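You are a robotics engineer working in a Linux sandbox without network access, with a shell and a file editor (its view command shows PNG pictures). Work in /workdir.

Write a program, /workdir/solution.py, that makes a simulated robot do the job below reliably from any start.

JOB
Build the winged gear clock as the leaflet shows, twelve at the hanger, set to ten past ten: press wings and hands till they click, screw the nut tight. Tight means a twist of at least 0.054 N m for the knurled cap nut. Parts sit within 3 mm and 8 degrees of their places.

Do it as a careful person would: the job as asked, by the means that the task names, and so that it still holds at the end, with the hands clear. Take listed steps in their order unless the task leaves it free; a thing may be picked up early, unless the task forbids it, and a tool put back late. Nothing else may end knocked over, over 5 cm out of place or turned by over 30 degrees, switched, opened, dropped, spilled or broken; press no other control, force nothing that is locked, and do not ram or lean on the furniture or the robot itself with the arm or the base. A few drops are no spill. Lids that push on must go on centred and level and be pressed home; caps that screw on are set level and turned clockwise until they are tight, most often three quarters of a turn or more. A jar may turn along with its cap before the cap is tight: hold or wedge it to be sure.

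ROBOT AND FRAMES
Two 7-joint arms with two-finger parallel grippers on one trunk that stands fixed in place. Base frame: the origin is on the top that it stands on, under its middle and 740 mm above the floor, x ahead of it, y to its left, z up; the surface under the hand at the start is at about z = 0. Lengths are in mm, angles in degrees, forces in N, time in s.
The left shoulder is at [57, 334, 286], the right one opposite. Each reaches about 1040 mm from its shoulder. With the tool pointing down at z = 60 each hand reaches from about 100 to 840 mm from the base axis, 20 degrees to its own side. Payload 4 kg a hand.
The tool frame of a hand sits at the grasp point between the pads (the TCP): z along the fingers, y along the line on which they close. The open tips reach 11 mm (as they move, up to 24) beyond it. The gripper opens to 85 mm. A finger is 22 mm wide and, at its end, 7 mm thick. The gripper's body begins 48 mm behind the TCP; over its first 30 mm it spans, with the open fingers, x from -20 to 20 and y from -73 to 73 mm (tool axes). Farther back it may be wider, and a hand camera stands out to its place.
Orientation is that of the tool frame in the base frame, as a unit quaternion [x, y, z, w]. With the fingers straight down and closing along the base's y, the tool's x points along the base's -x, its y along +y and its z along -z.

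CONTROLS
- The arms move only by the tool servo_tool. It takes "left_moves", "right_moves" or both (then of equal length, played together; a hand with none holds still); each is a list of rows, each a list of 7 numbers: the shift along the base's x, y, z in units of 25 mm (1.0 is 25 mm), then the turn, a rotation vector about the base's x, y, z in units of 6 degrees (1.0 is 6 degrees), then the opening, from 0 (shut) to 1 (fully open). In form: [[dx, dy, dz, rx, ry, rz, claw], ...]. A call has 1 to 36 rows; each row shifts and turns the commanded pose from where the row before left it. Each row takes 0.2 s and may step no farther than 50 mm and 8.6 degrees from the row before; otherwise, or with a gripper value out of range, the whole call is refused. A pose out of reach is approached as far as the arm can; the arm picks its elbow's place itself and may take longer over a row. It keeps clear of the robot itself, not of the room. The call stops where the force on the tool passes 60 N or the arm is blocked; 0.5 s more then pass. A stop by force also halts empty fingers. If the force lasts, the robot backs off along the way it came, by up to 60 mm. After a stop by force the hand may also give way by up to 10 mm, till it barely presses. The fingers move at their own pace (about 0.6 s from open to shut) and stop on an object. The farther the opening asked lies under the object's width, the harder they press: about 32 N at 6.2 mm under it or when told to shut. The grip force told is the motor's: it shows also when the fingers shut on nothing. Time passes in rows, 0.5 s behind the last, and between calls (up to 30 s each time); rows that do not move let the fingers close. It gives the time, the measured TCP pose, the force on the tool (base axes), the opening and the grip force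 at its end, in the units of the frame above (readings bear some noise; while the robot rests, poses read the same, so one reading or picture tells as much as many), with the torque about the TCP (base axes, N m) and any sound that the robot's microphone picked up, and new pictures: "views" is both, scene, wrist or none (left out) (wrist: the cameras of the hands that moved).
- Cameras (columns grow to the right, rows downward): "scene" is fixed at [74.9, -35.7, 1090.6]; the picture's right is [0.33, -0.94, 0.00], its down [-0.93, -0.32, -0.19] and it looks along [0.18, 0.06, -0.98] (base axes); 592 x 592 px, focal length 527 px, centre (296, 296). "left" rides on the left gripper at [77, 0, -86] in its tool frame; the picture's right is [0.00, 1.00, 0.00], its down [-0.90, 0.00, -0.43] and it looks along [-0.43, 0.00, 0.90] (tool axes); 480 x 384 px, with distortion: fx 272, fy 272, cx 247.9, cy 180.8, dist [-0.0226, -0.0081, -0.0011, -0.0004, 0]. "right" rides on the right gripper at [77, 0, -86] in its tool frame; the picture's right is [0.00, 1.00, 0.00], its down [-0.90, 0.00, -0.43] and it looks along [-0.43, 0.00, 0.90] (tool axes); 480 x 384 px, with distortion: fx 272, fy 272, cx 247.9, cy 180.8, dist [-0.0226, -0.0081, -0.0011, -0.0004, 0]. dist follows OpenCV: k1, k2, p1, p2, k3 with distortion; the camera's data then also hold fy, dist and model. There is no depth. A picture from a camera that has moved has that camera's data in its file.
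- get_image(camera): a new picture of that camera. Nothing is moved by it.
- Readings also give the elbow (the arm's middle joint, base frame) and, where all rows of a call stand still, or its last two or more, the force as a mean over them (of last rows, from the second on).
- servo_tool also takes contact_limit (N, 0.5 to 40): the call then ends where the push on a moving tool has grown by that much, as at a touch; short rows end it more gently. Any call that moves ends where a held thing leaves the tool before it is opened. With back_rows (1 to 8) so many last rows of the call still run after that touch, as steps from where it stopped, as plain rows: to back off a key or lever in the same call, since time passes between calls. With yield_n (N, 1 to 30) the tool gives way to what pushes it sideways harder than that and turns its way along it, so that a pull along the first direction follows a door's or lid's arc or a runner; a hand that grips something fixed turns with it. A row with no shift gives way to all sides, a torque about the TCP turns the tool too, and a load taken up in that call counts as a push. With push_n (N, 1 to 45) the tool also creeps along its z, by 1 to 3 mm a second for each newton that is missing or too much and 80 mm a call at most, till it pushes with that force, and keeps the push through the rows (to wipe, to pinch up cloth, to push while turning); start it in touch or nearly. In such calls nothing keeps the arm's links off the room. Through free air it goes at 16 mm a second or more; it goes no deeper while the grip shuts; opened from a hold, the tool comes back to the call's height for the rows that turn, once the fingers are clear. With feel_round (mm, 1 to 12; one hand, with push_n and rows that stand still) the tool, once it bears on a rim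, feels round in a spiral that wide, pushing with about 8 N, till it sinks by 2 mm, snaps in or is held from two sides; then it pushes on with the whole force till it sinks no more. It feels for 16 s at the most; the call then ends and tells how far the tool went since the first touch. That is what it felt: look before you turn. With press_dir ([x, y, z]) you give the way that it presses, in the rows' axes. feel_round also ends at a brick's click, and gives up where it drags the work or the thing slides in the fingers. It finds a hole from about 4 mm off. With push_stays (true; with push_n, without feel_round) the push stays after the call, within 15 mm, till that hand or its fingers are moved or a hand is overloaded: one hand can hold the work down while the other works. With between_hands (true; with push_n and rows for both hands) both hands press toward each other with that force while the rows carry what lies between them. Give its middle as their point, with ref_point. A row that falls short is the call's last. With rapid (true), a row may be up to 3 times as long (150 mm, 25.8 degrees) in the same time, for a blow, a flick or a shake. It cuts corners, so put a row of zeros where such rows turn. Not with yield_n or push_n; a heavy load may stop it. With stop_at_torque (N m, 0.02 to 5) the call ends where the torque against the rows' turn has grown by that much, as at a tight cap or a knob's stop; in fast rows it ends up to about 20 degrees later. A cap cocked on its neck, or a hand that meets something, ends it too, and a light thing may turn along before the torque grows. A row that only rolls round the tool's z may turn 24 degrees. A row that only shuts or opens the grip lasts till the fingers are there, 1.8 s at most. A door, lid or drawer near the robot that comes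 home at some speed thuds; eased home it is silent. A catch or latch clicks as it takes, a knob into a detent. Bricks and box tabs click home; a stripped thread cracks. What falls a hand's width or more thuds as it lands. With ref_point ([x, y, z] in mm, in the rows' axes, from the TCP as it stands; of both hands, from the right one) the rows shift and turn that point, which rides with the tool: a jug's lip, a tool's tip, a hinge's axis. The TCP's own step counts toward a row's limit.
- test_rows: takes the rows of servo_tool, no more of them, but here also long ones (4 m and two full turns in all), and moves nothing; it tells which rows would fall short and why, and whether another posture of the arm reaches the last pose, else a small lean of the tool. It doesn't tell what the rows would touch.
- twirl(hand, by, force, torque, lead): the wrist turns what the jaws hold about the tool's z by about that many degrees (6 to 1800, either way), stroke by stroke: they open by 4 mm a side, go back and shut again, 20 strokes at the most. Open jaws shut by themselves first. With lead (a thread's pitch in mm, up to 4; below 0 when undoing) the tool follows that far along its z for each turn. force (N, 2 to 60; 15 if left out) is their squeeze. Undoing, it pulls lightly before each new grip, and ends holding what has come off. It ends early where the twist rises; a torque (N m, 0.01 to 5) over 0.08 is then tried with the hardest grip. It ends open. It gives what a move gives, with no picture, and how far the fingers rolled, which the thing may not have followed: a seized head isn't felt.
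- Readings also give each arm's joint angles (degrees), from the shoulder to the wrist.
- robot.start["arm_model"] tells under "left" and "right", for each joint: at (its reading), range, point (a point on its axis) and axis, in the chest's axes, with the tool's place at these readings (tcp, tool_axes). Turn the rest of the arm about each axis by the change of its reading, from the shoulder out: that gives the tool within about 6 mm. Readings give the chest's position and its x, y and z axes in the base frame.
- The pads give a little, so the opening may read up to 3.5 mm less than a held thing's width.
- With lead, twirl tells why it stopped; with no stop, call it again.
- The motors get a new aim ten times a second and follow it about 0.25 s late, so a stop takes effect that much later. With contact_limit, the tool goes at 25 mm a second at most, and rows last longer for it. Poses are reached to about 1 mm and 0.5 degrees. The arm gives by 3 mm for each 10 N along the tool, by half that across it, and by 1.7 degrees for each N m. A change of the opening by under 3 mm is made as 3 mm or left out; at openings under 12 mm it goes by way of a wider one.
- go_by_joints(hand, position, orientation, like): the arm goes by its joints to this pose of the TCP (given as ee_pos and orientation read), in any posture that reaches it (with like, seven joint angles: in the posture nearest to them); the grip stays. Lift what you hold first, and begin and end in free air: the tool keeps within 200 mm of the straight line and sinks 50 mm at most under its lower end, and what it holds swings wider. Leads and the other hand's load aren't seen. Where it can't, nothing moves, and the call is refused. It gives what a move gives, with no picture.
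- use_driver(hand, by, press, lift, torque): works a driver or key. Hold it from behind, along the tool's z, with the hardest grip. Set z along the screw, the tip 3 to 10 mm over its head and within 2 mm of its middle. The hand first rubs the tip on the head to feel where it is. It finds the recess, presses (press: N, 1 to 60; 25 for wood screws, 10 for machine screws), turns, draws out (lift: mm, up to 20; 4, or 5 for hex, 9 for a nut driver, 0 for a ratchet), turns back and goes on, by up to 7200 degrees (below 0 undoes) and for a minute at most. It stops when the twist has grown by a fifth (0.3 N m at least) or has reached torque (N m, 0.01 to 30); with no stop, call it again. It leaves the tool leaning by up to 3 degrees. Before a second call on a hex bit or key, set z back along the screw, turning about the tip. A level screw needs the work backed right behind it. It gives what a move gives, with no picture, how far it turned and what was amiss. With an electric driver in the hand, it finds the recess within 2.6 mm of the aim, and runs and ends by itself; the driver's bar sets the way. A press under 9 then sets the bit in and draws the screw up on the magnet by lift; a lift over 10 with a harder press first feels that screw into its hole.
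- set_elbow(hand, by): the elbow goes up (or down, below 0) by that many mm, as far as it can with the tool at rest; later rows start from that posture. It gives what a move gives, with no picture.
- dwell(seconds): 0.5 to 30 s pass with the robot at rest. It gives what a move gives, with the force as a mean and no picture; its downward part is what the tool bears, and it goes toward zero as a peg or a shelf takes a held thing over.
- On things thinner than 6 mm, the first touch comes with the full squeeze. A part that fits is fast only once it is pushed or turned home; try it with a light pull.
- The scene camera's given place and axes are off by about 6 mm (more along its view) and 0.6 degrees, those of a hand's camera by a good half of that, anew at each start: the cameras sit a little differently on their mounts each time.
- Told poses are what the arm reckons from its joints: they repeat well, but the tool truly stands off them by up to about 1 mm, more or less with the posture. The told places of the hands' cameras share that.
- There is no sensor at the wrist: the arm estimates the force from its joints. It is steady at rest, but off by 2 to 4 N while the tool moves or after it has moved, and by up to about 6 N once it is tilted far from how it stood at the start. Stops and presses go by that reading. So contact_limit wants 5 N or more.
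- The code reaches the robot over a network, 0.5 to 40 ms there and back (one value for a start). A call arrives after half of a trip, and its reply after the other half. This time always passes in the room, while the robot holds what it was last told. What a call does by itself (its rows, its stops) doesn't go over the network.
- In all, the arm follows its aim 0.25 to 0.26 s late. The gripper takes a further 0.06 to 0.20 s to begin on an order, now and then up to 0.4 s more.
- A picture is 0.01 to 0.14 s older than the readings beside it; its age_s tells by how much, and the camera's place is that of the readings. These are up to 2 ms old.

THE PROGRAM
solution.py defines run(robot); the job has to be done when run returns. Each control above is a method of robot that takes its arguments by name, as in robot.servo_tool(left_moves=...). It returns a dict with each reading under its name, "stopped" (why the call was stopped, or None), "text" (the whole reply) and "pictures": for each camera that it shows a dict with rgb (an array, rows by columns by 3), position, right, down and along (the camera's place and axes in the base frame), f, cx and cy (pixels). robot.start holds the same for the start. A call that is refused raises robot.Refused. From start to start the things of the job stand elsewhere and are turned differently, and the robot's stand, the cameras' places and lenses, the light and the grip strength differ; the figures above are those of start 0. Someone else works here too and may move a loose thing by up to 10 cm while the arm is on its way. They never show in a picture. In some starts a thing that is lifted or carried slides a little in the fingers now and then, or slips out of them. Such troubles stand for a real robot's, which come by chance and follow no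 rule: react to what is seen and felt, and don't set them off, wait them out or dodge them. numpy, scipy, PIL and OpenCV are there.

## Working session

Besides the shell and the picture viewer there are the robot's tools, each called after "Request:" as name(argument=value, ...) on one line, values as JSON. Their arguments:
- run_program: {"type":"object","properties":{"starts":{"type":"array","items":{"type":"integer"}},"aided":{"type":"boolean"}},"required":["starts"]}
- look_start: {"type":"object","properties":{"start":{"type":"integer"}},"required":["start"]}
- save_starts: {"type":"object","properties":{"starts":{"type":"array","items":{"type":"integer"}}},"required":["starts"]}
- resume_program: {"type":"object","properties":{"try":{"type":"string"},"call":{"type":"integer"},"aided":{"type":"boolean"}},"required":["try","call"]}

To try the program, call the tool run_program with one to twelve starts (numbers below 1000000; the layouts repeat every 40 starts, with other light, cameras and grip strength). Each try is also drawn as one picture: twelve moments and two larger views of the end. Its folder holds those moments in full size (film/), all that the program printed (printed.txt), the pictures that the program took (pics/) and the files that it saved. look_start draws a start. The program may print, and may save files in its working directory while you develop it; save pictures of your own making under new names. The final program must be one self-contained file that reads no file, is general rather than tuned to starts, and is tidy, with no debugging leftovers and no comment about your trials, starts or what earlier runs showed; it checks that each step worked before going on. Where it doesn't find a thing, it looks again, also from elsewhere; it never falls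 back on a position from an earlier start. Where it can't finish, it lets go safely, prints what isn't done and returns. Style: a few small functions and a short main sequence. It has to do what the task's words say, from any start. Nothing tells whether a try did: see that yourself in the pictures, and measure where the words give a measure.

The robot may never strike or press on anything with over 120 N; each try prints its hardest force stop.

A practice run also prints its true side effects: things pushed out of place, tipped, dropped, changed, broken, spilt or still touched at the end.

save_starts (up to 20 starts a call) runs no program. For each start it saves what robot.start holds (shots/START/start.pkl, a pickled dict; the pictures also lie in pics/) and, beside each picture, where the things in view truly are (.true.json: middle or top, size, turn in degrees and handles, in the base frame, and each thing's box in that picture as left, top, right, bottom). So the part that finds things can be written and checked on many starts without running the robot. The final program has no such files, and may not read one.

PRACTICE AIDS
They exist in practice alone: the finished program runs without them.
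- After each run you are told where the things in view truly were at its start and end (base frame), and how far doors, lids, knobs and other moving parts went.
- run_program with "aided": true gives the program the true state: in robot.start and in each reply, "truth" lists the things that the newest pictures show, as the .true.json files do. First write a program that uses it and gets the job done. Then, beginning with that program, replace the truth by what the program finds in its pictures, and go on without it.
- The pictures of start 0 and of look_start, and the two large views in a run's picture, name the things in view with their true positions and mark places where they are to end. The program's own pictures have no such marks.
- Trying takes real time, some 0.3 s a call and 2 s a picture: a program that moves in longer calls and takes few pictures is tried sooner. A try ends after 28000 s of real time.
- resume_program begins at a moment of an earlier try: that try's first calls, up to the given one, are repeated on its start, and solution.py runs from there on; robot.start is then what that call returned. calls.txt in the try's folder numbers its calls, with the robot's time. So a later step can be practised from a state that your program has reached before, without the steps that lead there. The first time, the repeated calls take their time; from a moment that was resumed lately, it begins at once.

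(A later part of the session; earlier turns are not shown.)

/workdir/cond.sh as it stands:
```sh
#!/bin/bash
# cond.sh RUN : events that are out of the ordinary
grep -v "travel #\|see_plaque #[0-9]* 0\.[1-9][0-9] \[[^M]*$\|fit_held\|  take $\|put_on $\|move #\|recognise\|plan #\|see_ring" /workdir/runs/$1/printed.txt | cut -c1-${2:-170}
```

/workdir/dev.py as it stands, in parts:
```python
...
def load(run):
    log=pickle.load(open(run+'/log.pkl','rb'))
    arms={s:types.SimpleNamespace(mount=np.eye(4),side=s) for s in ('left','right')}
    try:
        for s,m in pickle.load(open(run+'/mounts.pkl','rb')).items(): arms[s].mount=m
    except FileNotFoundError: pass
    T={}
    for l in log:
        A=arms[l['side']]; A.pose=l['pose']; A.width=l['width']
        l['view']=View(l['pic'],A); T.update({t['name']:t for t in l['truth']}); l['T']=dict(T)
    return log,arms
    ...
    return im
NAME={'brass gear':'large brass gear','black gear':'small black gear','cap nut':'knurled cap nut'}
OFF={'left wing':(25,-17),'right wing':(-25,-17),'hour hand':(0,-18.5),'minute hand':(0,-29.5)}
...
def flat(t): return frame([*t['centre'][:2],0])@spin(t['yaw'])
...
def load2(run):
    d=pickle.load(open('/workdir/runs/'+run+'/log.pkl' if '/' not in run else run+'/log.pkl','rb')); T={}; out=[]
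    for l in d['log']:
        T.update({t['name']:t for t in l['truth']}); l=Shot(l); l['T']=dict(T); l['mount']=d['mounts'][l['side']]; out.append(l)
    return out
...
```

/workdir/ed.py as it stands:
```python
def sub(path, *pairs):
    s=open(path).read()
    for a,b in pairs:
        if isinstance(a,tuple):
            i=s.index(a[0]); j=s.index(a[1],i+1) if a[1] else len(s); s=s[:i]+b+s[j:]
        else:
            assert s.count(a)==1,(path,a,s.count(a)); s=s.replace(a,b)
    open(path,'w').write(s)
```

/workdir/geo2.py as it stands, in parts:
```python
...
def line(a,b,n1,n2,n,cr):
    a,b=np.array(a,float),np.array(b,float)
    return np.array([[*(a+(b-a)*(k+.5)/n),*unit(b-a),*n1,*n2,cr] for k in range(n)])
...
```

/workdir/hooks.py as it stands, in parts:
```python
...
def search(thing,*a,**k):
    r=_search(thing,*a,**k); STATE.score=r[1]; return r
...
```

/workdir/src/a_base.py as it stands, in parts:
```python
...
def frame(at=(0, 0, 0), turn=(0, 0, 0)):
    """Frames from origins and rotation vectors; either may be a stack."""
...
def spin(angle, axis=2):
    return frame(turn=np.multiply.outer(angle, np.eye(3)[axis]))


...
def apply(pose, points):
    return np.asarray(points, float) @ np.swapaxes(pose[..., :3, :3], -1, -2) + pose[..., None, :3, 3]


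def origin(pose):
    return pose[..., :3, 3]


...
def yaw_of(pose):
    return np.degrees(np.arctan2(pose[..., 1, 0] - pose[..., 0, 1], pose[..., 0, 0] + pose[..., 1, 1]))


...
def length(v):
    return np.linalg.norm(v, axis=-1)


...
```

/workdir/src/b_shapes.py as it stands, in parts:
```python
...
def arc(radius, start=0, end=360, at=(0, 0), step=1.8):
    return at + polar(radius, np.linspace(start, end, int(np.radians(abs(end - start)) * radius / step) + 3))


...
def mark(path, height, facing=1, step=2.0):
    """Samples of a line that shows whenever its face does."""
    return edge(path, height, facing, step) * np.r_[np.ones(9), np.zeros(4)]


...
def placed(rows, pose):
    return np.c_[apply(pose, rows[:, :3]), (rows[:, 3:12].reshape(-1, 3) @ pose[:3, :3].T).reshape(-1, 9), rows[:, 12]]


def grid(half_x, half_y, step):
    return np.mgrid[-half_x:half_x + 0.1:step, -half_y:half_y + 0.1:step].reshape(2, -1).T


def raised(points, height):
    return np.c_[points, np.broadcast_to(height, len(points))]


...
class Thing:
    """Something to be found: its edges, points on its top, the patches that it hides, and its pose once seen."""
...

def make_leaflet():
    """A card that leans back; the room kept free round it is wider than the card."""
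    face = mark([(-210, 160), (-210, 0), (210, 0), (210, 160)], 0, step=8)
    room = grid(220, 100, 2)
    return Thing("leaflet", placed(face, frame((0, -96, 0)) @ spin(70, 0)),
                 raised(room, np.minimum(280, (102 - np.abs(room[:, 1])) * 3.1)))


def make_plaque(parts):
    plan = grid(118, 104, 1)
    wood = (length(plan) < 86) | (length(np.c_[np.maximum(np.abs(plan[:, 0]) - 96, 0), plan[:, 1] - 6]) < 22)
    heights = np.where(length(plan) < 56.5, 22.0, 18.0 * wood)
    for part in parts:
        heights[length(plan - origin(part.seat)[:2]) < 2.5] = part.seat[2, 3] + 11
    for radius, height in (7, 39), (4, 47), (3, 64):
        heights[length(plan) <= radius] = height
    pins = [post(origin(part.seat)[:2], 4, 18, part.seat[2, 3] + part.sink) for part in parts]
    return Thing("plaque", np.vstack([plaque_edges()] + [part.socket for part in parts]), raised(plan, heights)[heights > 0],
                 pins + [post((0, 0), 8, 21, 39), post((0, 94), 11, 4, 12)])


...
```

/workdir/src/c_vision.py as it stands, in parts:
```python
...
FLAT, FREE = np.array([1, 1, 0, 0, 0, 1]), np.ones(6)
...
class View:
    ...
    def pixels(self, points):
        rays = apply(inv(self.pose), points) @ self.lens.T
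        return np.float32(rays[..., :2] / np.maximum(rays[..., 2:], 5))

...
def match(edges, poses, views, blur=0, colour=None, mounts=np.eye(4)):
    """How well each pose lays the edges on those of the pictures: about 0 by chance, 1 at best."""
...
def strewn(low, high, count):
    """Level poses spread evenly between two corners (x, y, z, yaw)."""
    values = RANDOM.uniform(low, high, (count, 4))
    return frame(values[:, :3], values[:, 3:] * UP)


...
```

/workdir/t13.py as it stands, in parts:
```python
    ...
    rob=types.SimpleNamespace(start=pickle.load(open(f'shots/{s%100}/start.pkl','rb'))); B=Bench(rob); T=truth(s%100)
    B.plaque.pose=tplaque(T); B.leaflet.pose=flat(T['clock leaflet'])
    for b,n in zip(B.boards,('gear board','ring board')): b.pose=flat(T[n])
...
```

```bash
cd /workdir; ./cond.sh 015_start36 150 | head -120
```

```text
  48   103  adjust #11 right [-1.1 -0.6 -2.9] [ 0.1 -0.2 -0.1] [0.47, 0.49, 0.48, 0.49]
  70   154  adjust #15 left [1.3 0.2 0.4] [ 0.1 -0.2 -0.1] [0.49, 0.48, 0.48, 0.49]
 154   361  SABOTAGE hour hand
 162   380   confirm #37 left 0.41 [ 249.4 -218.7   12.9] tilt 1 err [0.5 0.2 0.9] t1/0 y0
 194   452  confirm #42 left 0.43 [368.8 -32.4   4.2] tilt 0 err [-0.1 -0.2  0.2] t0/0 y0
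 194   452  SABOTAGED hour hand 0
 194   452  SABOTAGE minute hand
 206   483   confirm #44 right 0.42 [ 346.6 -158.8   12. ] tilt 0 err [-0.5  0.4  0. ] t0/0 y-1
 238   548  confirm #49 right 0.24 [335.  -82.1   6.3] tilt 1 err [-2.  -0.3  2.3] t1/135 y-0
 238   548  SABOTAGED minute hand 135
 238   548  SABOTAGE cap nut
 247   581   confirm #51 right 0.51 [ 491.1 -228.3    7.5] tilt 0 err [ 0.1 -0.3  0.5] t0/0 y0
 283   654  confirm #56 left 0.41 [392.1  25.2   9.9] tilt 87 err [0.1 0.2 0.9] t87/86 y-0
 283   654  SABOTAGED cap nut 86
 283   654  install =========== hour hand
 291   674    confirm #58 left 0.37 [372.2 -32.1   3.8] tilt 0 err [ 0.2  0.1 -0.2] t0/0 y1
 309   707    HEARD snap
 319   725    misfit #63 hour hand 0.37 [-0.3 -0.2  1. ] tilt 3.1 yaw 2.0 err [-0.6 -0.2  0.1] t3/0 y1
 319   725  install =========== minute hand
 327   738    confirm #65 left 0.32 [340.4 -85.2   5.4] tilt 1 err [-0.7 -0.3  3.4] t1/174 y0
 356   784    misfit #70 minute hand 0.25 [0.3 0.6 3. ] tilt 4.2 yaw -7.3 err [ 0.1 -0.8  5.4] t4/174 y-0
 356   784    turn_true 
 372   811    misfit #72 minute hand 0.25 [-0.2  0.8  3.4] tilt 2.5 yaw 2.7 err [ 0.9 -0.7  6.1] t3/175 y0
 372   811    press 
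 382   825     STOPPED servo_tool stopped in row 1 (left hand): the held thing left the tool; the commanded pose is now the measured one
 390   836    misfit #75 minute hand 0.25 [-0.1  0.3  2.8] tilt 1.2 yaw 4.9 err [ 0.7 -0.5  4.8] t1/173 y0
 390   836    turn_true 
 406   863    misfit #77 minute hand 0.24 [0.4 0.5 2.8] tilt 4.3 yaw -5.1 err [ 0.6 -0.5  5.7] t4/175 y-0
 406   863    turn_true 
 422   888    misfit #79 minute hand 0.25 [0.1 0.6 2.5] tilt 2.1 yaw -1.9 err [ 0.7 -0.3  5.4] t2/174 y-0
 422   888    press 
 432   906     STOPPED servo_tool stopped in row 1 (left hand): the held thing left the tool; the commanded pose is now the measured one
 440   916    misfit #82 minute hand 0.23 [-0.6  0.8  2.7] tilt 4.9 yaw -3.0 err [-0.1 -1.   6.1] t5/174 y0
 440   916    press 
 458   943    misfit #85 minute hand 0.23 [-0.5  0.6  2.5] tilt 3.4 yaw -3.0 err [ 0.9 -0.9  6.1] t3/174 y0
 458   943    press 
 468   957     STOPPED servo_tool stopped in row 1 (left hand): the held thing left the tool; the commanded pose is now the measured one
 476   968    misfit #88 minute hand 0.23 [0.1 0.8 3.3] tilt 4.1 yaw -2.7 err [ 0.9 -0.2  6.4] t4/174 y-0
 476   968    press 
 494   993    misfit #91 minute hand 0.23 [-0.2  0.7  3. ] tilt 2.2 yaw -2.9 err [ 0.6 -1.2  5.2] t2/174 y0
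 494   993    press 
 512  1021    misfit #94 minute hand 0.23 [-0.2  0.7  2.7] tilt 4.1 yaw -0.9 err [ 0.4 -0.1  6.2] t4/174 y-0
 512  1021    press 
 530  1051    misfit #97 minute hand 0.25 [-0.7  1.   4. ] tilt 4.4 yaw -1.3 err [ 0.8 -0.5  6. ] t4/174 y0
 530  1051    press 
 540  1065     STOPPED servo_tool stopped in row 1 (left hand): the held thing left the tool; the commanded pose is now the measured one
 548  1074    misfit #100 minute hand 0.25 [-0.1  0.3  2.7] tilt 0.7 yaw -0.1 err [ 0.8 -0.6  5. ] t1/174 y0
 548  1074    press 
 566  1098    misfit #103 minute hand 0.24 [0.  0.7 2.8] tilt 2.1 yaw -0.2 err [ 0.9 -0.9  5.6] t2/174 y-0
 566  1098    press 
 576  1115     STOPPED servo_tool stopped in row 1 (left hand): the held thing left the tool; the commanded pose is now the measured one
 584  1124    misfit #106 minute hand 0.24 [-0.1  0.5  3. ] tilt 2.0 yaw -0.5 err [ 0.7 -0.6  5.5] t2/174 y-0
 584  1124    press 
 602  1151    misfit #109 minute hand 0.24 [0.1 1.  4. ] tilt 2.7 yaw -0.5 err [ 1.4 -0.9  5.8] t3/174 y-0
 602  1151    press 
 620  1177    misfit #112 minute hand 0.24 [-0.3  0.8  2.9] tilt 4.0 yaw -1.3 err [ 1.  -0.6  6.5] t4/174 y0
 620  1177    press 
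 638  1203    misfit #115 minute hand 0.23 [-0.2  0.3  2.5] tilt 2.1 yaw -1.2 err [ 0.8 -0.6  4.5] t2/174 y0
 638  1203    press 
 648  1216     STOPPED servo_tool stopped in row 1 (left hand): the held thing left the tool; the commanded pose is now the measured one
 656  1230    misfit #118 minute hand 0.24 [0.2 1.1 3.9] tilt 0.5 yaw -0.6 err [ 1.2 -1.2  5.7] t0/174 y-0
 656  1230    press 
 674  1254    misfit #121 minute hand 0.24 [-0.1  0.6  3.1] tilt 2.7 yaw -1.1 err [ 0.7 -0.9  6. ] t3/174 y0
 674  1254    press 
 692  1287    misfit #124 minute hand 0.26 [-0.   0.8  2.9] tilt 1.4 yaw -0.4 err [ 1.1 -0.6  5.6] t1/174 y-0
 692  1287    press 
 702  1301     STOPPED servo_tool stopped in row 1 (left hand): the held thing left the tool; the commanded pose is now the measured one
 710  1311    misfit #127 minute hand 0.25 [0.3 0.5 2.9] tilt 0.6 yaw 0.2 err [-0.1 -0.3  4.7] t1/174 y0
 710  1311    press 
 728  1340    misfit #130 minute hand 0.23 [0.6 0.5 2.6] tilt 5.8 yaw 0.5 err [ 0.1 -0.2  5.7] t6/174 y-0
 728  1340    press 
 746  1368    misfit #133 minute hand 0.23 [0.2 0.6 2.9] tilt 3.9 yaw 0.1 err [ 0.1 -0.2  5.8] t4/174 y0
 746  1368    press 
 764  1397    misfit #136 minute hand 0.25 [-0.3  0.5  2.7] tilt 4.0 yaw -0.5 err [-0.1 -0.4  4.8] t4/174 y-0
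 764  1397    press 
 782  1424    misfit #139 minute hand 0.24 [0.6 0.6 3.1] tilt 7.1 yaw 1.7 err [ 0.6 -0.9  5.6] t7/174 y-0
 782  1424    press 
 792  1442     STOPPED servo_tool stopped in row 1 (left hand): the held thing left the tool; the commanded pose is now the measured one
 800  1454    misfit #142 minute hand 0.25 [-0.2  0.4  2.6] tilt 2.7 yaw 0.8 err [-0.  -0.2  4.4] t3/174 y-0
 800  1454    press 
 818  1483    misfit #145 minute hand 0.23 [-0.9  0.3  2.2] tilt 5.3 yaw 0.1 err [-0.  -0.2  4.6] t5/174 y0
 818  1483    press 
 836  1510    misfit #148 minute hand 0.26 [-1.   0.3  1.7] tilt 5.2 yaw 0.7 err [0.4 0.2 3.7] t5/174 y0
 836  1510    press 
 854  1537    misfit #151 minute hand 0.24 [-0.2  0.6  2.9] tilt 3.0 yaw 1.0 err [ 1.2 -1.1  6. ] t3/174 y0
 854  1537    press 
 865  1552    STOPPED servo_tool stopped in row 1 (left hand): the held thing left the tool; the commanded pose is now the measured one
 872  1566    misfit #154 minute hand 0.24 [0.1 1.1 3.3] tilt 3.2 yaw 24.2 err [0.5 0.1 6.5] t3/175 y-0
 872  1566    turn_true 
 888  1589    misfit #156 minute hand 0.25 [-0.6  0.1  2. ] tilt 3.9 yaw 16.9 err [ 0.7 -0.6  5. ] t4/175 y0
 888  1589    turn_true 
 904  1613    misfit #158 minute hand 0.24 [-0.6  1.   3.8] tilt 6.3 yaw -9.2 err [ 0.9 -1.6  5.4] t6/174 y0
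 904  1613    turn_true 
 920  1637    misfit #160 minute hand 0.25 [-0.2  1.   3.2] tilt 6.4 yaw -5.3 err [ 0.1 -1.3  5.8] t6/177 y0
 920  1637    turn_true 
 936  1660    misfit #162 minute hand 0.24 [-0.6  1.   3.5] tilt 1.9 yaw -7.0 err [ 1.2 -0.7  5.8] t2/174 y0
 936  1660    turn_true 
 952  1686    misfit #164 minute hand 0.24 [0.3 0.7 2.8] tilt 4.1 yaw -5.9 err [ 0.6 -0.7  5.4] t4/174 y-0
 952  1686    turn_true 
 968  1710    misfit #166 minute hand 0.24 [-0.7  0.8  3.4] tilt 4.0 yaw -4.7 err [ 0.3 -1.2  5.5] t4/173 y0
 968  1710    turn_true 
 976  1725  install =========== cap nut
 997  1761    confirm #170 right 0.47 [391.7  24.9   9.9] tilt 89 err [-0.3 -0.1  0.9] t89/86 y-0
1006  1784   set_down 
1025  1816    confirm #173 left 0.51 [342.6 -77.4   7.7] tilt 0 err [-0.4 -0.4  0.7] t0/0 y0
1051  1854    misfit #178 cap nut 0.47 [-0.5  0.   0.9] tilt 1.4 yaw 3.6 err [-0.3 -0.2  0.9] t1/0 y-0
1051  1854    screw 
1059  1930     twirl None ['fingers rolled: 940.0', 'strokes: 6'] [263.3, 87.6, 87.3]
1060  1999     twirl None ['fingers rolled: 900.0', 'strokes: 6'] [263.9, 88.6, 85.4]
1061  2062     twirl the twist at the wrist rose to the torque asked for ['fingers rolled: 631.0', 'strokes: 6'] [265.4, 88.8, 82.8]
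1062  2073     twirl the twist at the wrist rose to the torque asked for ['fingers rolled: 2.0', 'strokes: 2'] [265.4, 88.8, 82.7]
1076  2093    see_plaque #183 0.45 [266.7  89.4   0. ] -97.4 MOVED err [ 0.6 -0.7] -0
1082  2106    misfit #185 cap nut 0.43 [ 0.   0.  -4.9] tilt 1.8 yaw 10.9 err [-0.3 -0.5  1. ] t2/0 y0
The clock is built.
1087  2115  drift 24.6 pictures 186 real 2087 cpu 265
```

```bash
cd /workdir; cat > t36.py <<'E'
from dev import *
import os
for run in sorted(glob.glob('runs/01[345]*')):
    if not os.path.exists(run+'/log.pkl'): continue
    try: L=load2(run.split('/')[1])
    except Exception as e: print(run,'x',e); continue
    last={}; out=[]
    for i,l in enumerate(L):
        for t in l['truth']:
            n=t['name']
            if n in last and length(np.subtract(t['centre'],last[n][0])[:2])>12 and not l['name'].split('/')[0].split()[-1:] == n.split()[-1:] and not l['name'].startswith('sab'):
                out.append('   #%d(seen #%d) call %d %s: %s %s -> %s %d->%d'%(i,last[n][1],l['call'],l['name'][:28],n,last[n][0],t['centre'],last[n][2],t['yaw']))
            last[n]=t['centre'],i,t['yaw']
    l=next((l for l in L if 'leaflet' in l.get('poses',{})),None)
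    if l: print(run,len(L),'leaflet',origin(l['poses']['leaflet']),round(yaw_of(l['poses']['leaflet'])),l['T'].get('clock leaflet',{}).get('centre'),l['T'].get('clock leaflet',{}).get('yaw'))
    print('\n'.join(out[:8]))
E
timeout 500 python t36.py
```

```text
runs/013_start35 397 leaflet [610.8   99.61  -0.  ] -91 [610.0, 94.0, 133.0] -91.0

runs/013_start4 278 leaflet [622.84  97.59  -0.  ] -92 [624.0, 102.0, 133.0] -92.0

runs/013_start6 249 leaflet [ 630.69 -214.17    0.  ] -91 [628.0, -210.0, 133.0] -91.0

runs/014_start16 182 leaflet [628.23  79.76   0.  ] -89 [629.0, 76.0, 133.0] -89.0

runs/014_start2 213 leaflet [ 567.17 -194.66   -0.  ] -88 [570.0, -202.0, 133.0] -88.0

runs/014_start22 140 leaflet [ 610.76 -224.95   -0.  ] -86 [611.0, -216.0, 133.0] -86.0

runs/014_start35 739 leaflet [610.8   99.76   0.  ] -91 [610.0, 94.0, 133.0] -91.0
   #8(seen #7) call 23 /adjust: clock plaque [285.0, 77.0, 32.0] -> [268.0, 101.0, 32.0] -136->-136
   #9(seen #8) call 25 /adjust: clock plaque [268.0, 101.0, 32.0] -> [248.0, 129.0, 32.0] -136->-136
   #472(seen #471) call 1376 minute hand/put_on/line_up: clock plaque [247.0, 133.0, 64.0] -> [284.0, 137.0, 104.0] -133->-100
   #472(seen #471) call 1376 minute hand/put_on/line_up: numeral ring [240.0, 139.0, 56.0] -> [276.0, 139.0, 96.0] -133->-100
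   #472(seen #471) call 1376 minute hand/put_on/line_up: large brass gear [271.0, 148.0, 59.0] -> [296.0, 163.0, 100.0] 167->-159
   #472(seen #471) call 1376 minute hand/put_on/line_up: copper gear [233.0, 106.0, 60.0] -> [288.0, 107.0, 100.0] 155->-172
   #472(seen #471) call 1376 minute hand/put_on/line_up: steel gear [215.0, 163.0, 62.0] -> [241.0, 145.0, 102.0] -134->-101
   #472(seen #471) call 1376 minute hand/put_on/line_up: verdigris gear [269.0, 116.0, 62.0] -> [312.0, 136.0, 103.0] -132->-99
runs/014_start4 239 leaflet [622.93 104.6    0.  ] -92 [624.0, 102.0, 133.0] -92.0
   #26(seen #25) call 73 : verdigris gear [190.0, -304.0, 14.0] -> [237.0, -286.0, 14.0] -88->-82
   #27(seen #26) call 76 : verdigris gear [237.0, -286.0, 14.0] -> [249.0, -282.0, 14.0] -82->-81
runs/014_start6 337 leaflet [ 630.63 -214.09   -0.  ] -91 [628.0, -210.0, 133.0] -91.0

runs/015_start25 336 leaflet [ 622.39 -453.13   -0.  ] -90 [621.0, -238.0, 133.0] -89.0
   #34(seen #31) call 155 : clock leaflet [621.0, -238.0, 133.0] -> [638.0, -242.0, 133.0] -89->-92
   #105(seen #104) call 478 left wing/take/confirm: numeral ring [233.0, 61.0, 13.0] -> [233.0, 80.0, 13.0] 69->66
   #105(seen #104) call 478 left wing/take/confirm: ring board [316.0, 59.0, 4.0] -> [316.0, 73.0, 4.0] -68->-72
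   #229(seen #228) call 1054 right wing/take/confirm/hunt: clock leaflet [653.0, -235.0, 133.0] -> [653.0, -210.0, 133.0] -90->-90
runs/015_start36 186 leaflet [610.29  55.13   0.  ] -91 [611.0, 52.0, 133.0] -91.0
   #24(seen #23) call 109 : left wing [372.0, 458.0, 14.0] -> [344.0, 407.0, 14.0] 100->99
   #25(seen #24) call 113 : left wing [344.0, 407.0, 14.0] -> [330.0, 382.0, 14.0] 99->96
runs/015_start4 1410 leaflet [622.96 102.54  -0.  ] -92 [624.0, 102.0, 133.0] -92.0

runs/015_start9 102 leaflet [ 617.52 -168.78   -0.  ] -86 [617.0, -172.0, 133.0] -86.0
```

```bash
cd /workdir; cat > t37.py <<'E'
import cv2,numpy as np,glob
ims=[cv2.imread(glob.glob(f'shots/{s}/pics/*scene.png')[0]) for s in (25,4,2,33)]
cv2.imwrite('v/a.png',np.vstack([np.hstack(ims[:2]),np.hstack(ims[2:])]))
E
python t37.py; cat shots/25/pics/*scene.json
```

```text
{"position": [-139.7, -958.6, 646.6], "right": [0.8218, -0.5698, 0.0], "down": [-0.3206, -0.4623, -0.8267], "along": [0.4711, 0.6794, -0.5626], "f": 601.3, "cx": 296.0, "cy": 296.0, "age_s": 0.031}
```

View /workdir/v/a.png

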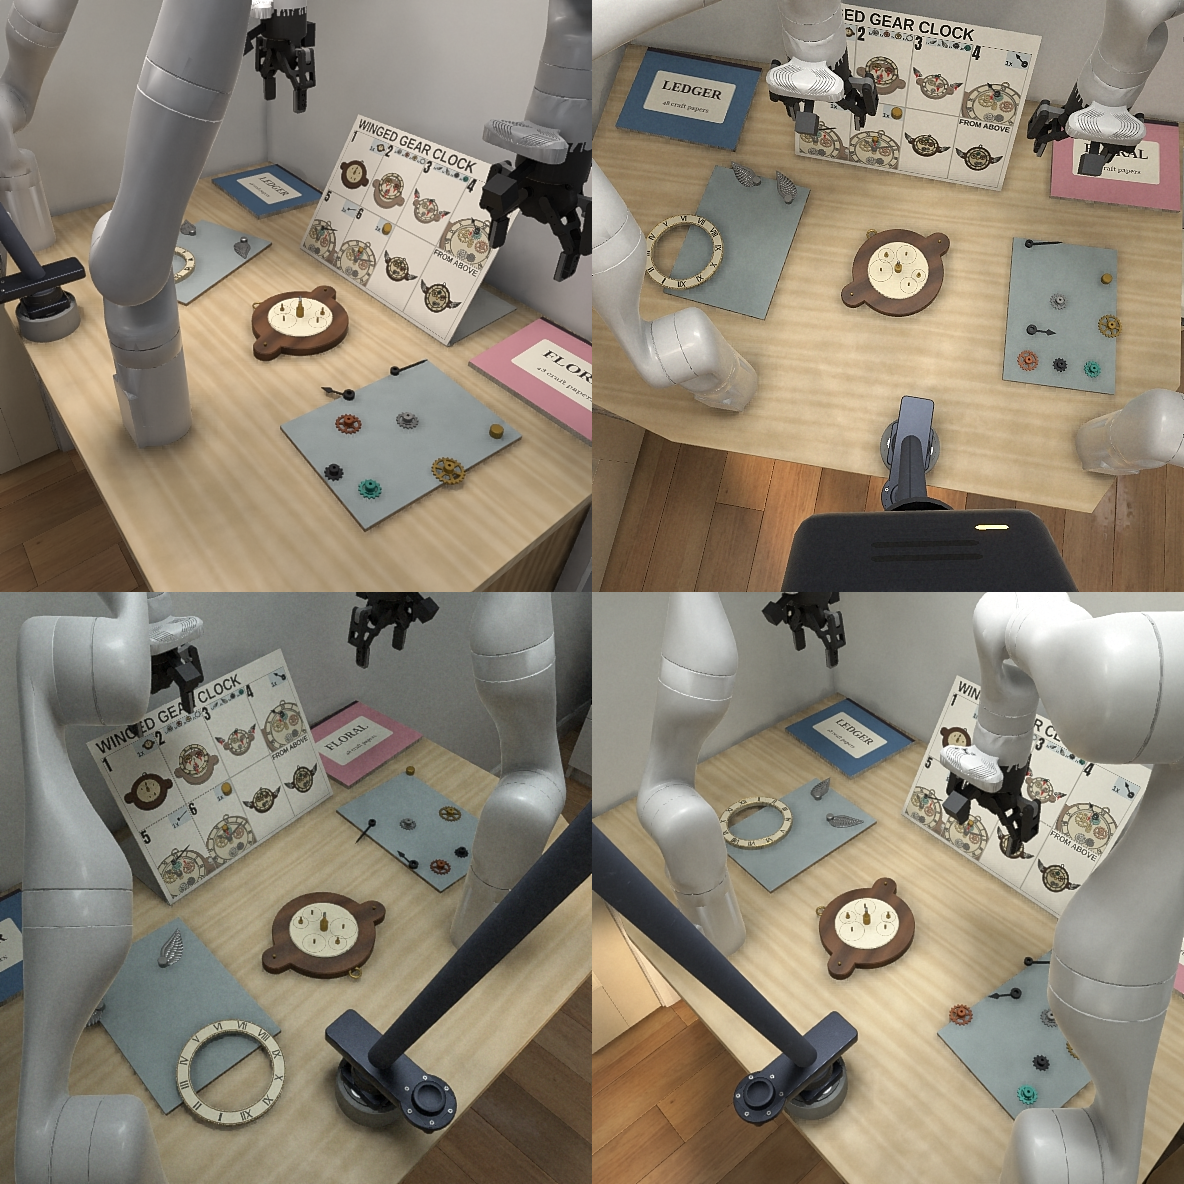

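```bash
cd /workdir; ls runs/015_start25 | head; cat > t38.py <<'E'
from dev import *
ims=[]
for run in '015_start25','015_start4':
    L=load2(run); t=L[7]['T']['clock leaflet']; P=flat(t)@frame((0,-96,0))@spin(70,0)
    u,v=np.meshgrid(np.arange(-240,240.),np.arange(300,-20.,-1)); pts=np.stack([u,v,0*u],-1)
    for i in range(8):
        V=L[i]['view']; px=V.pixels(apply(P,pts.reshape(-1,3))).reshape(320,480,2)
        im=cv2.remap(V.rgb[:,:,::-1]*V.clear[...,None].astype(np.uint8),px,None,1)
        if (im.sum(2)>0).mean()>.12: cv2.putText(im,'%s %d'%(run[-2:],i),(5,20),0,.6,(0,0,255),2); ims.append(im)
ims+= [ims[0]*0]*(-len(ims)%3)
cv2.imwrite('v/a.png',np.vstack([np.hstack(ims[i:i+3]) for i in range(0,len(ims),3)]))
E
python t38.py
```

```text
calls.txt
film
film.png
log.pkl
pics
printed.txt
solution.py
```

View /workdir/v/a.png

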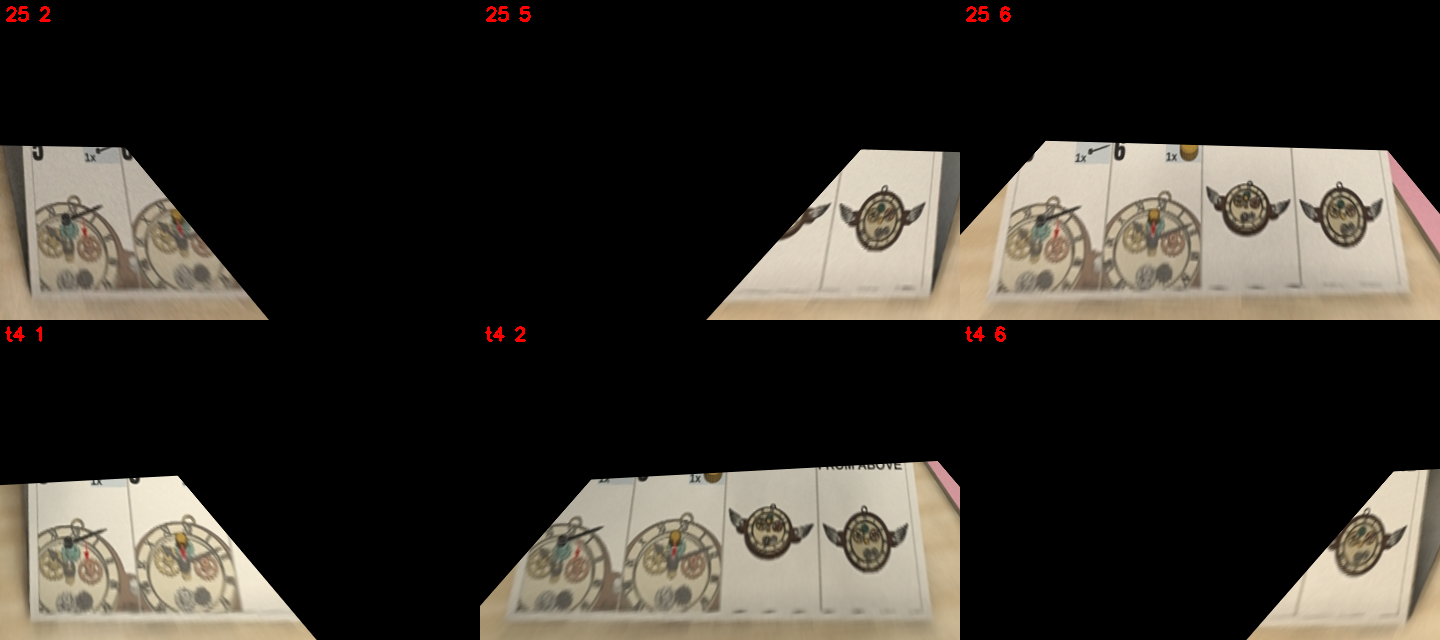

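```bash
cd /workdir; cat > t38.py <<'E'
from dev import *
D=[]
for run in ['015_start25','015_start4','015_start9','015_start36','014_start2','014_start16','014_start22','014_start6','014_start35']:
    L=load2(run); D.append((run,[L[i]['view'] for i in range(8)],L[7]['T']['clock leaflet']))
def model(lean,xs,front=96):
    face=np.vstack([mark([(-210,0),(210,0)],0,step=8)]+[mark([(x,0),(x,160)],0,step=8) for x in xs])
    return placed(face,frame((0,-front,0))@spin(lean,0))
for lean in 54,57,60,62,64,66,70:
    print(lean,[round(float(np.mean([match(model(lean,(-210,210,-p,0,p)),flat(t)[None],V,1)[0] for _,V,t in D])),3) for p in (98,100,102,105)])
ims=[]
for run,VV,t in D[:3]:
    P=flat(t)@frame((0,-96,0))@spin(60,0)
    u,v=np.meshgrid(np.arange(-240,240.),np.arange(200,-20.,-1)); pts=np.stack([u,v,0*u],-1)
    for i,V in enumerate(VV):
        px=V.pixels(apply(P,pts.reshape(-1,3))).reshape(220,480,2)
        im=cv2.remap(V.rgb[:,:,::-1]*V.clear[...,None].astype(np.uint8),px,None,1)
        if (im.sum(2)>0).mean()>.2:
            for x in (-210,-100,0,100,210): cv2.line(im,(x+240,0),(x+240,60),(0,0,255))
            ims.append(im)
ims+= [ims[0]*0]*(-len(ims)%3)
cv2.imwrite('v/a.png',np.vstack([np.hstack(ims[i:i+3]) for i in range(0,len(ims),3)]))
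E
timeout 400 python t38.py
```

```text
54 [0.384, 0.39, 0.403, 0.409]
57 [0.418, 0.422, 0.433, 0.434]
60 [0.486, 0.501, 0.496, 0.464]
62 [0.537, 0.564, 0.552, 0.483]
64 [0.512, 0.534, 0.519, 0.461]
66 [0.478, 0.478, 0.46, 0.435]
70 [0.413, 0.405, 0.392, 0.381]
```

View /workdir/v/a.png

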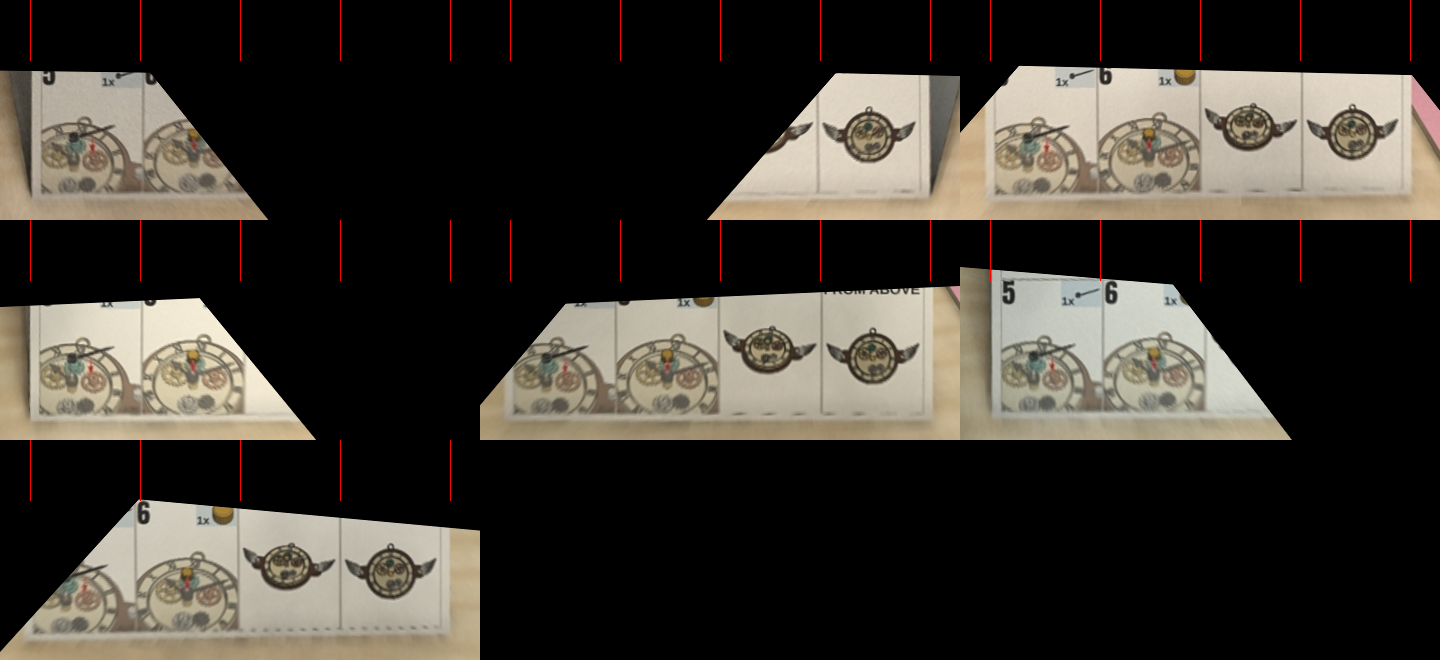

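```bash
cd /workdir; cp -r src src_old4; python - <<'E'
from ed import sub
sub('src/b_shapes.py',(('def make_leaflet','def make_plaque'),'''def make_leaflet():
    """A card with a row of pictures that leans back; the room kept free round it is wider than the card."""
    lines = [[(-210, 0), (210, 0)]] + [[(x, 0), (x, 160)] for x in (-210, -201, -100.5, 0, 100.5, 201, 210)]
    dials = [arc(52, 0, 140, (-155, 28), 8), arc(51, 0, 180, (-50, 30), 8), arc(23, at=(50, 68), step=8), arc(25, at=(150, 64), step=8)]
    face, room = np.vstack([mark(path, 0, step=8) for path in lines + dials]), grid(220, 100, 2)
    return Thing("leaflet", placed(face, frame((0, -96, 0)) @ spin(62, 0)),
                 raised(room, np.minimum(280, (102 - np.abs(room[:, 1])) * 3.1)))


'''))
E
cat > t39.py <<'E'
from dev import *
lf=make_leaflet()
for run in ['015_start25','015_start4','015_start9','015_start36','014_start2','014_start16','014_start22','014_start6','014_start35']:
    L=load2(run); V=[L[i]['view'] for i in range(8)]; t=L[7]['T']['clock leaflet']
    seeds = strewn((500, -450, 0, -110), (720, 350, 0, -70), 40000); t0=time.time()
    P,s=search(lf,V,seeds,FLAT*4,2); t1=time.time()-t0
    far=lambda p:1.0*(length((origin(p)-t['centre'])[...,:2])<50)
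    Q,q=search(lf,V,seeds,FLAT*4,2,doubt=far)
    print(run,(origin(P)-t['centre'])[:2],round(yaw_of(P)-t['yaw'],1),'%.2f'%s,'| rival',(origin(Q)-t['centre'])[:2],'%.2f'%q,'%.1fs'%t1)
E
timeout 500 python t39.py
```

```text
015_start25 [1.02 1.23] 0.5 0.40 | rival [  2.72 -99.27] 0.27 2.0s
015_start4 [-0.16  0.98] -0.0 0.41 | rival [  3.39 101.74] 0.27 2.0s
015_start9 [1.39 0.  ] 0.3 0.37 | rival [  8.89 -97.6 ] 0.24 1.8s
015_start36 [0.17 0.67] -0.2 0.39 | rival [  -1.99 -101.43] 0.28 2.0s
014_start2 [-1.79  1.66] 0.5 0.36 | rival [  2.74 -98.12] 0.25 2.2s
014_start16 [-0.07  0.99] 0.0 0.41 | rival [  1.88 -99.78] 0.27 2.1s
014_start22 [-1.19 -0.69] 0.2 0.36 | rival [  5.94 -98.48] 0.24 2.0s
014_start6 [ 1.27 -0.62] 0.1 0.38 | rival [  -0.22 -100.64] 0.27 2.1s
014_start35 [-0.52  1.37] -0.1 0.39 | rival [ -2.69 -98.9 ] 0.24 2.1s
```

```bash
cd /workdir; for r in 4 9 25; do echo == $r; grep "SABOT\|confirm\|plan #\|shut" runs/015_start$r/printed.txt | cut -c1-130 | head -34; done; grep recognise runs/015_start4/printed.txt | sed -n 10,22p | cut -c1-200
```

```text
== 4
 170   399  SABOTAGE steel gear
 182   428   confirm #39 right 0.34 [ 307.2 -234.    15. ] tilt 0 err [-0.8 -0.   1. ] t0/0 y-0
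 193   457   move #40 shut 12.9
 413   916  SABOTAGED steel gear 135
 413   916  SABOTAGE black gear
 421   940   confirm #98 left 0.42 [ 187.8 -245.1   15.1] tilt 0 err [-0.2  0.9  1.1] t0/0 y-0
 428   961   move #99 shut 12.9
 632  1370  SABOTAGED black gear 124
== 9
 154   373  SABOTAGE brass gear
 167   416   confirm #37 left 0.27 [ 324.7 -588.1   15.6] tilt 0 err [ 0.7 -1.1  1.6] t0/0 y0
 174   438   move #38 shut 12.8
 199   489  confirm #42 left 0.48 [269.  -59.8   7.5] tilt 180 err [ 1.  -0.8  1.5] t180/180 y-0
 199   489  SABOTAGED brass gear 180
 199   489  SABOTAGE copper gear
 208   515   confirm #44 left 0.57 [ 230.3 -443.9   15.2] tilt 0 err [ 0.3 -0.9  1.2] t0/0 y-0
 219   547   move #45 shut 13.9
 243   593  confirm #49 right 0.47 [355.7 -70.6   7.1] tilt 180 err [1.7 0.4 1.1] t180/180 y0
 243   593  SABOTAGED copper gear 180
 243   593    plan #49 right lean -115 hub [-8.1 -0.  19.6] STAGE
 259   637    confirm #53 right 0.42 [355.6 -70.9   6.9] tilt 180 err [1.6 0.1 0.9] t180/180 y0
 259   637    plan #53 left lean -125 hub [-11.7  -0.   18.3] STAGE
 269   670    plan #54 left lean -125 hub [-11.7  -0.   18.3] STAGE
 285   708    confirm #58 left 0.43 [355.1 -72.1   7.1] tilt 180 err [ 1.1 -1.1  1.1] t180/180 y0
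 285   708    plan #58 left lean -125 hub [-7.7 -0.  19.3] STAGE
 292   733    move #59 shut 36.4
 300   746    plan #59 left lean -65 hub [11.  -0.  23.1] STAGE
 316   776    confirm #63 left 0.47 [309.2  35.   14.9] tilt 179 err [ 1.2 -1.   0.9] t179/180 y0
 316   776    plan #63 right lean -115 hub [-8.1  0.  19.6] STAGE
 325   814    plan #63 left lean -115 hub [-8.1  0.  17.6] STAGE
 344   851    confirm #67 left 0.47 [308.9  35.   14.9] tilt 180 err [ 0.9 -1.   0.9] t180/180 y0
 344   851    plan #67 left lean -115 hub [-8.1  0.  17.6] STAGE
 351   877    move #68 shut 37.2
 360   891    plan #68 right lean -65 hub [11.   0.  23.1] STAGE
 380   932    confirm #72 right 0.53 [328.5   5.2  15. ] tilt 0 err [1.5 0.2 1. ] t0/0 y0
 380   932    plan #72 left lean -0 hub [ 0.   0.  23.1] seat
 391   964    move #73 shut 13.9
 411   988    plan #77 left lean 140 hub [ 6.9  0.  19.4] STAGE
 427  1017    confirm #81 left 0.43 [268.9 -59.8   6.5] tilt 180 err [ 0.9 -0.8  0.5] t180/180 y-0
 427  1017    plan #81 left lean -125 hub [-11.7   0.   17.5] STAGE
 434  1041    move #82 shut 42.0
 443  1055    plan #82 left lean -65 hub [11.  -0.  23.1] STAGE
 459  1085    confirm #86 left 0.47 [ 349.7 -117.3    7.4] tilt 180 err [ 0.7 -1.3  1.4] t180/180 y-0
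== 25
 167   411  SABOTAGE left wing
 176   431   confirm #39 right 0.34 [363.2 177.4  13.8] tilt 0 err [ 1.2 -1.1  0.2] t0/0 y1
 183   453   move #40 shut 16.1
 223   535  SABOTAGED left wing 164
 223   535  SABOTAGE right wing
 234   556   confirm #50 left 0.28 [415.4  25.6  14.2] tilt 0 err [ 1.1 -0.8  0.6] t0/0 y-1
 241   574   move #51 shut 16.1
 447   997  SABOTAGED right wing 164
 447   997    plan #99 NONE
 462  1022    confirm #103 right 0.23 [268.5 -93.1   5. ] tilt 172 err [1.  1.  1.6] t172/164 y-0
 462  1022    plan #103 left lean 170 hub [32.4  2.3 20.6] STAGE
 473  1052    move #104 shut 0.0
 475  1054    plan #104 left lean 170 hub [20.4  2.3 20.6] STAGE
 506  1126    plan #112 left lean 140 hub [29.   2.3  8.4] STAGE
 521  1153    confirm #116 left 0.27 [268.6 -68.7   5. ] tilt 170 err [0.1 0.4 1.5] t170/172 y-0
 521  1153    plan #116 left lean 170 hub [20.4  2.3 20.6] STAGE
 528  1174    move #117 shut 12.5
 530  1178    plan #117 left lean 170 hub [24.4  2.3 20.6] STAGE
 545  1204    confirm #121 left 0.22 [269.3 -71.2   5.8] tilt 172 err [-0.2  0.9  2.3] t172/164 y-0
 545  1204    plan #121 NONE
 548  1224     move #121 shut 0.0
 553  1230    plan #121 NONE
 568  1251    confirm #125 left 0.28 [301.2 -82.1   4.5] tilt 166 err [-0.2 -0.1  1. ] t166/164 y0
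 568  1251    plan #125 NONE
 571  1268     move #125 shut 0.0
 576  1274    plan #125 left lean 170 hub [24.4  2.3 20.6] STAGE
 607  1340    plan #133 NONE
 622  1368    confirm #137 left 0.27 [300.6 -81.2   5.1] tilt 167 err [ 0.2 -0.2  1.6] t167/164 y0
 622  1368    plan #137 NONE
 625  1384     move #137 shut 0.0
 630  1390    plan #137 NONE
 645  1414    confirm #141 left 0.27 [299.4 -80.    5.1] tilt 167 err [-0.  -0.   1.6] t167/164 y0
 645  1414    plan #141 NONE
 648  1429     move #141 shut 0.0
 162   372  recognise #35 [ 244. -184.   12.] ['right 0.18', 'hour  0.42', 'minut 0.15-'] missing 1
 170   399  recognise #37 [ 188. -240.   12.] ['black 0.43', 'minut 0.15-'] missing 0
 182   428    recognise #39 [ 308. -234.   16.] ['steel 0.34', 'black 0.21-', 'hour  0.13-'] missing 0
 218   505   recognise #44 [280. -52.  18.] [] missing 1
 232   537    recognise #48 [277. -70.  12.] [] missing 1
 240   555    recognise #50 [279. -46.  12.] [] missing 1
 248   575    recognise #52 [ 155. -145.   12.] [] missing 1
 270   622    recognise #58 [ 422. -142.   12.] ['steel 0.12-', 'black 0.18-', 'hour  0.18', 'minut 0.24-'] missing 1
 281   644    recognise #60 [ 222. -459.   12.] [] missing 1
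 289   662    recognise #62 [ 428. -334.   12.] [] missing 1
 311   699    recognise #68 [ 157. -345.   12.] ['steel 0.19', 'left  0.25-', 'right 0.24-'] missing 1
 331   735    recognise #74 [358.  -7.  12.] [] missing 1
 364   807    recognise #84 [189. 299.  12.] [] missing 1
```

```bash
cd /workdir; cat > t40.py <<'E'
from dev import *
ims=[]
def crop(l,c,z=4,box=36):
    V=l['view']; uv=V.pixels(np.array([c],float))[0]; o=uv-box
    return cv2.warpAffine(np.uint8(255*(V.rgb[:,:,::-1]/255)**.75),np.array([[z,0,-o[0]*z],[0,z,-o[1]*z]]),(2*box*z,)*2,flags=cv2.INTER_CUBIC)
for run,name,idx,z,box in ('015_start4','steel gear',(41,42,43,44),4,36),('015_start4','small black gear',(100,101,102,103),4,36),('015_start36','minute hand',(48,49,64,65),2,72),('015_start25','left wing',(100,101,102,103),2,72):
    L=load2(run)
    for i in idx:
        t=L[i]['T'][name]; im=crop(L[i],t['centre'],z,box); cv2.putText(im,'%d %d'%(i,t['tilt']),(5,20),0,.6,(0,0,255),2); ims.append(im); print(run,i,t['centre'],t['tilt'],L[i]['name'])
cv2.imwrite('v/a.png',np.vstack([np.hstack(ims[i:i+4]) for i in range(0,len(ims),4)]))
E
timeout 400 python t40.py; sed -n '/=== copper/,$p' runs/015_start9/printed.txt | grep -v "recognise\|see_plaque\|fit_held" | cut -c1-150 | head -64
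```

```text
015_start4 41 [282.0, -59.0, 9.0] 135 sabotage/confirm
015_start4 42 [282.0, -59.0, 9.0] 135 sabotage/confirm
015_start4 43 [282.0, -59.0, 9.0] 135 sabotage/confirm
015_start4 44 [282.0, -59.0, 9.0] 135 sabotage/confirm
015_start4 100 [293.0, -56.0, 21.0] 124 sabotage/confirm
015_start4 101 [293.0, -56.0, 21.0] 124 sabotage/confirm
015_start4 102 [293.0, -56.0, 21.0] 124 sabotage/confirm
015_start4 103 [293.0, -56.0, 21.0] 124 sabotage/confirm
015_start36 48 [337.0, -82.0, 4.0] 135 sabotage/confirm
015_start36 49 [337.0, -82.0, 4.0] 135 sabotage/confirm
015_start36 64 [341.0, -85.0, 2.0] 174 minute hand/take/confirm
015_start36 65 [341.0, -85.0, 2.0] 174 minute hand/take/confirm
015_start25 100 [267.0, -94.0, 3.0] 164 left wing/take/confirm
015_start25 101 [267.0, -94.0, 3.0] 164 left wing/take/confirm
015_start25 102 [267.0, -94.0, 3.0] 164 left wing/take/confirm
015_start25 103 [267.0, -94.0, 3.0] 164 left wing/take/confirm
 243   593  install =========== copper gear
 243   593   take 
 243   593    plan #49 right lean -115 hub [-8.1 -0.  19.6] STAGE
 259   637    confirm #53 right 0.42 [355.6 -70.9   6.9] tilt 180 err [1.6 0.1 0.9] t180/180 y0
 259   637    plan #53 left lean -125 hub [-11.7  -0.   18.3] STAGE
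copper gear: it has been moved
 269   670   take 
 269   670    plan #54 left lean -125 hub [-11.7  -0.   18.3] STAGE
 285   708    confirm #58 left 0.43 [355.1 -72.1   7.1] tilt 180 err [ 1.1 -1.1  1.1] t180/180 y0
 285   708    plan #58 left lean -125 hub [-7.7 -0.  19.3] STAGE
 291   732    move #59 {'contact_limit': 8}  off [-0.   0.8  0.3] F [-0.7  0.7  1.1]
 292   733    move #59 shut 36.4
 293   734   set_down 
 296   742    move #59 {'contact_limit': 6} touch off [0.5 1.6 6. ] F [1.9 0.6 0.7]
 300   746   take 
 300   746    plan #59 left lean -65 hub [11.  -0.  23.1] STAGE
 316   776    confirm #63 left 0.47 [309.2  35.   14.9] tilt 179 err [ 1.2 -1.   0.9] t179/180 y0
 316   776    plan #63 right lean -115 hub [-8.1  0.  19.6] STAGE
 323   812    REFUSED go_by_joints it found no way there; nothing moved
copper gear: it found no way there; nothing moved
 325   814   take 
 325   814    plan #63 left lean -115 hub [-8.1  0.  17.6] STAGE
 344   851    confirm #67 left 0.47 [308.9  35.   14.9] tilt 180 err [ 0.9 -1.   0.9] t180/180 y0
 344   851    plan #67 left lean -115 hub [-8.1  0.  17.6] STAGE
 350   875    move #68 {'contact_limit': 8}  off [-0.3 -0.2  0.6] F [ 4.5 -0.9  1.3]
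 351   877    move #68 shut 37.2
 352   878   set_down 
 356   887    move #68 {'contact_limit': 6} touch off [-0.5 -0.8  5.5] F [2.2 0.8 0.3]
 360   891   take 
 360   891    plan #68 right lean -65 hub [11.   0.  23.1] STAGE
 380   932    confirm #72 right 0.53 [328.5   5.2  15. ] tilt 0 err [1.5 0.2 1. ] t0/0 y0
 380   932    plan #72 left lean -0 hub [ 0.   0.  23.1] seat
 390   963    move #73 {'contact_limit': 8}  off [ 0.6 -0.2  1. ] F [-1.   0.3  0.5]
 391   964    move #73 shut 13.9
 392   964   put_on 
 396   970     move #74 {'contact_limit': 8}  off [ 1.5 -1.3  0.8] F [-0.2 -0.6 -0.6]
 397   972     move #74 {'contact_limit': 8}  off [ 1.4 -0.7  0.3] F [-0.3 -1.  -1.4]
 399   973     move #75 {'contact_limit': 8}  off [ 1.  -0.7  1.7] F [0.2 0.2 1.6]
 400   974     move #75 {'contact_limit': 8}  off [ 1.3 -0.5  0.6] F [0.3 0.5 0.3]
 401   976    move #75 {'contact_limit': 6} touch off [ 0.8 -0.4  3.5] F [-1.   0.3 -1.1]
 411   988    misfit #77 copper gear 0.45 [0.3 0.2 0.5] tilt 0.2 yaw -1.1 err [ 0.1 -0.5  0.7] t0/0 y-0
 411   988  install =========== brass gear
 411   988   take 
 411   988    plan #77 left lean 140 hub [ 6.9  0.  19.4] STAGE
 427  1017    confirm #81 left 0.43 [268.9 -59.8   6.5] tilt 180 err [ 0.9 -0.8  0.5] t180/180 y-0
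 427  1017    plan #81 left lean -125 hub [-11.7   0.   17.5] STAGE
 430  1037    travel #81 left JOINTS [ -0.4  57.2 -38.3 135.5  54.2 -28.1  27.6] off 0.5 at [270.6 -52.2  76. ] elbow [410.9, 339.2, 517.0]
 433  1040    move #82 {'contact_limit': 8}  off [-0.1 -0.1 -0.1] F [-1.4  1.7  1.6]
 434  1041    move #82 shut 42.0
 435  1042   set_down 
 439  1051    move #82 {'contact_limit': 6} touch off [ 0.2 -0.5  5.3] F [1.2 0.2 1.7]
 443  1055   take 
 443  1055    plan #82 left lean -65 hub [11.  -0.  23.1] STAGE
 459  1085    confirm #86 left 0.47 [ 349.7 -117.3    7.4] tilt 180 err [ 0.7 -1.3  1.4] t180/180 y-0
 459  1085    plan #86 left lean -125 hub [-11.7  -0.   18.5] STAGE
 465  1107    move #87 {'contact_limit': 8}  off [ 0.7  0.1 -0.3] F [-1.3  0.6  0.8]
 466  1108    move #87 shut 42.0
 467  1109   set_down 
 470  1117    move #87 {'contact_limit': 6} touch off [0.1 0.3 4.3] F [ 2.  -0.3  1. ]
 474  1120   take 
 474  1120    plan #87 left lean -65 hub [11.   0.  23.1] STAGE
 490  1149    confirm #91 left 0.47 [307.   33.5  15.1] tilt 180 err [ 1.  -1.5  1.1] t180/180 y0
 490  1149    plan #91 left lean -115 hub [-8.1 -0.  16.9] STAGE
 494  1178    travel #91 left JOINTS [  89.6   69.7   28.6   73.3   13.1   92.7 -141.3] off 0.2 at [302.9  22.2  79.6] elbow [68.9, -66.1, 429.1]
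```

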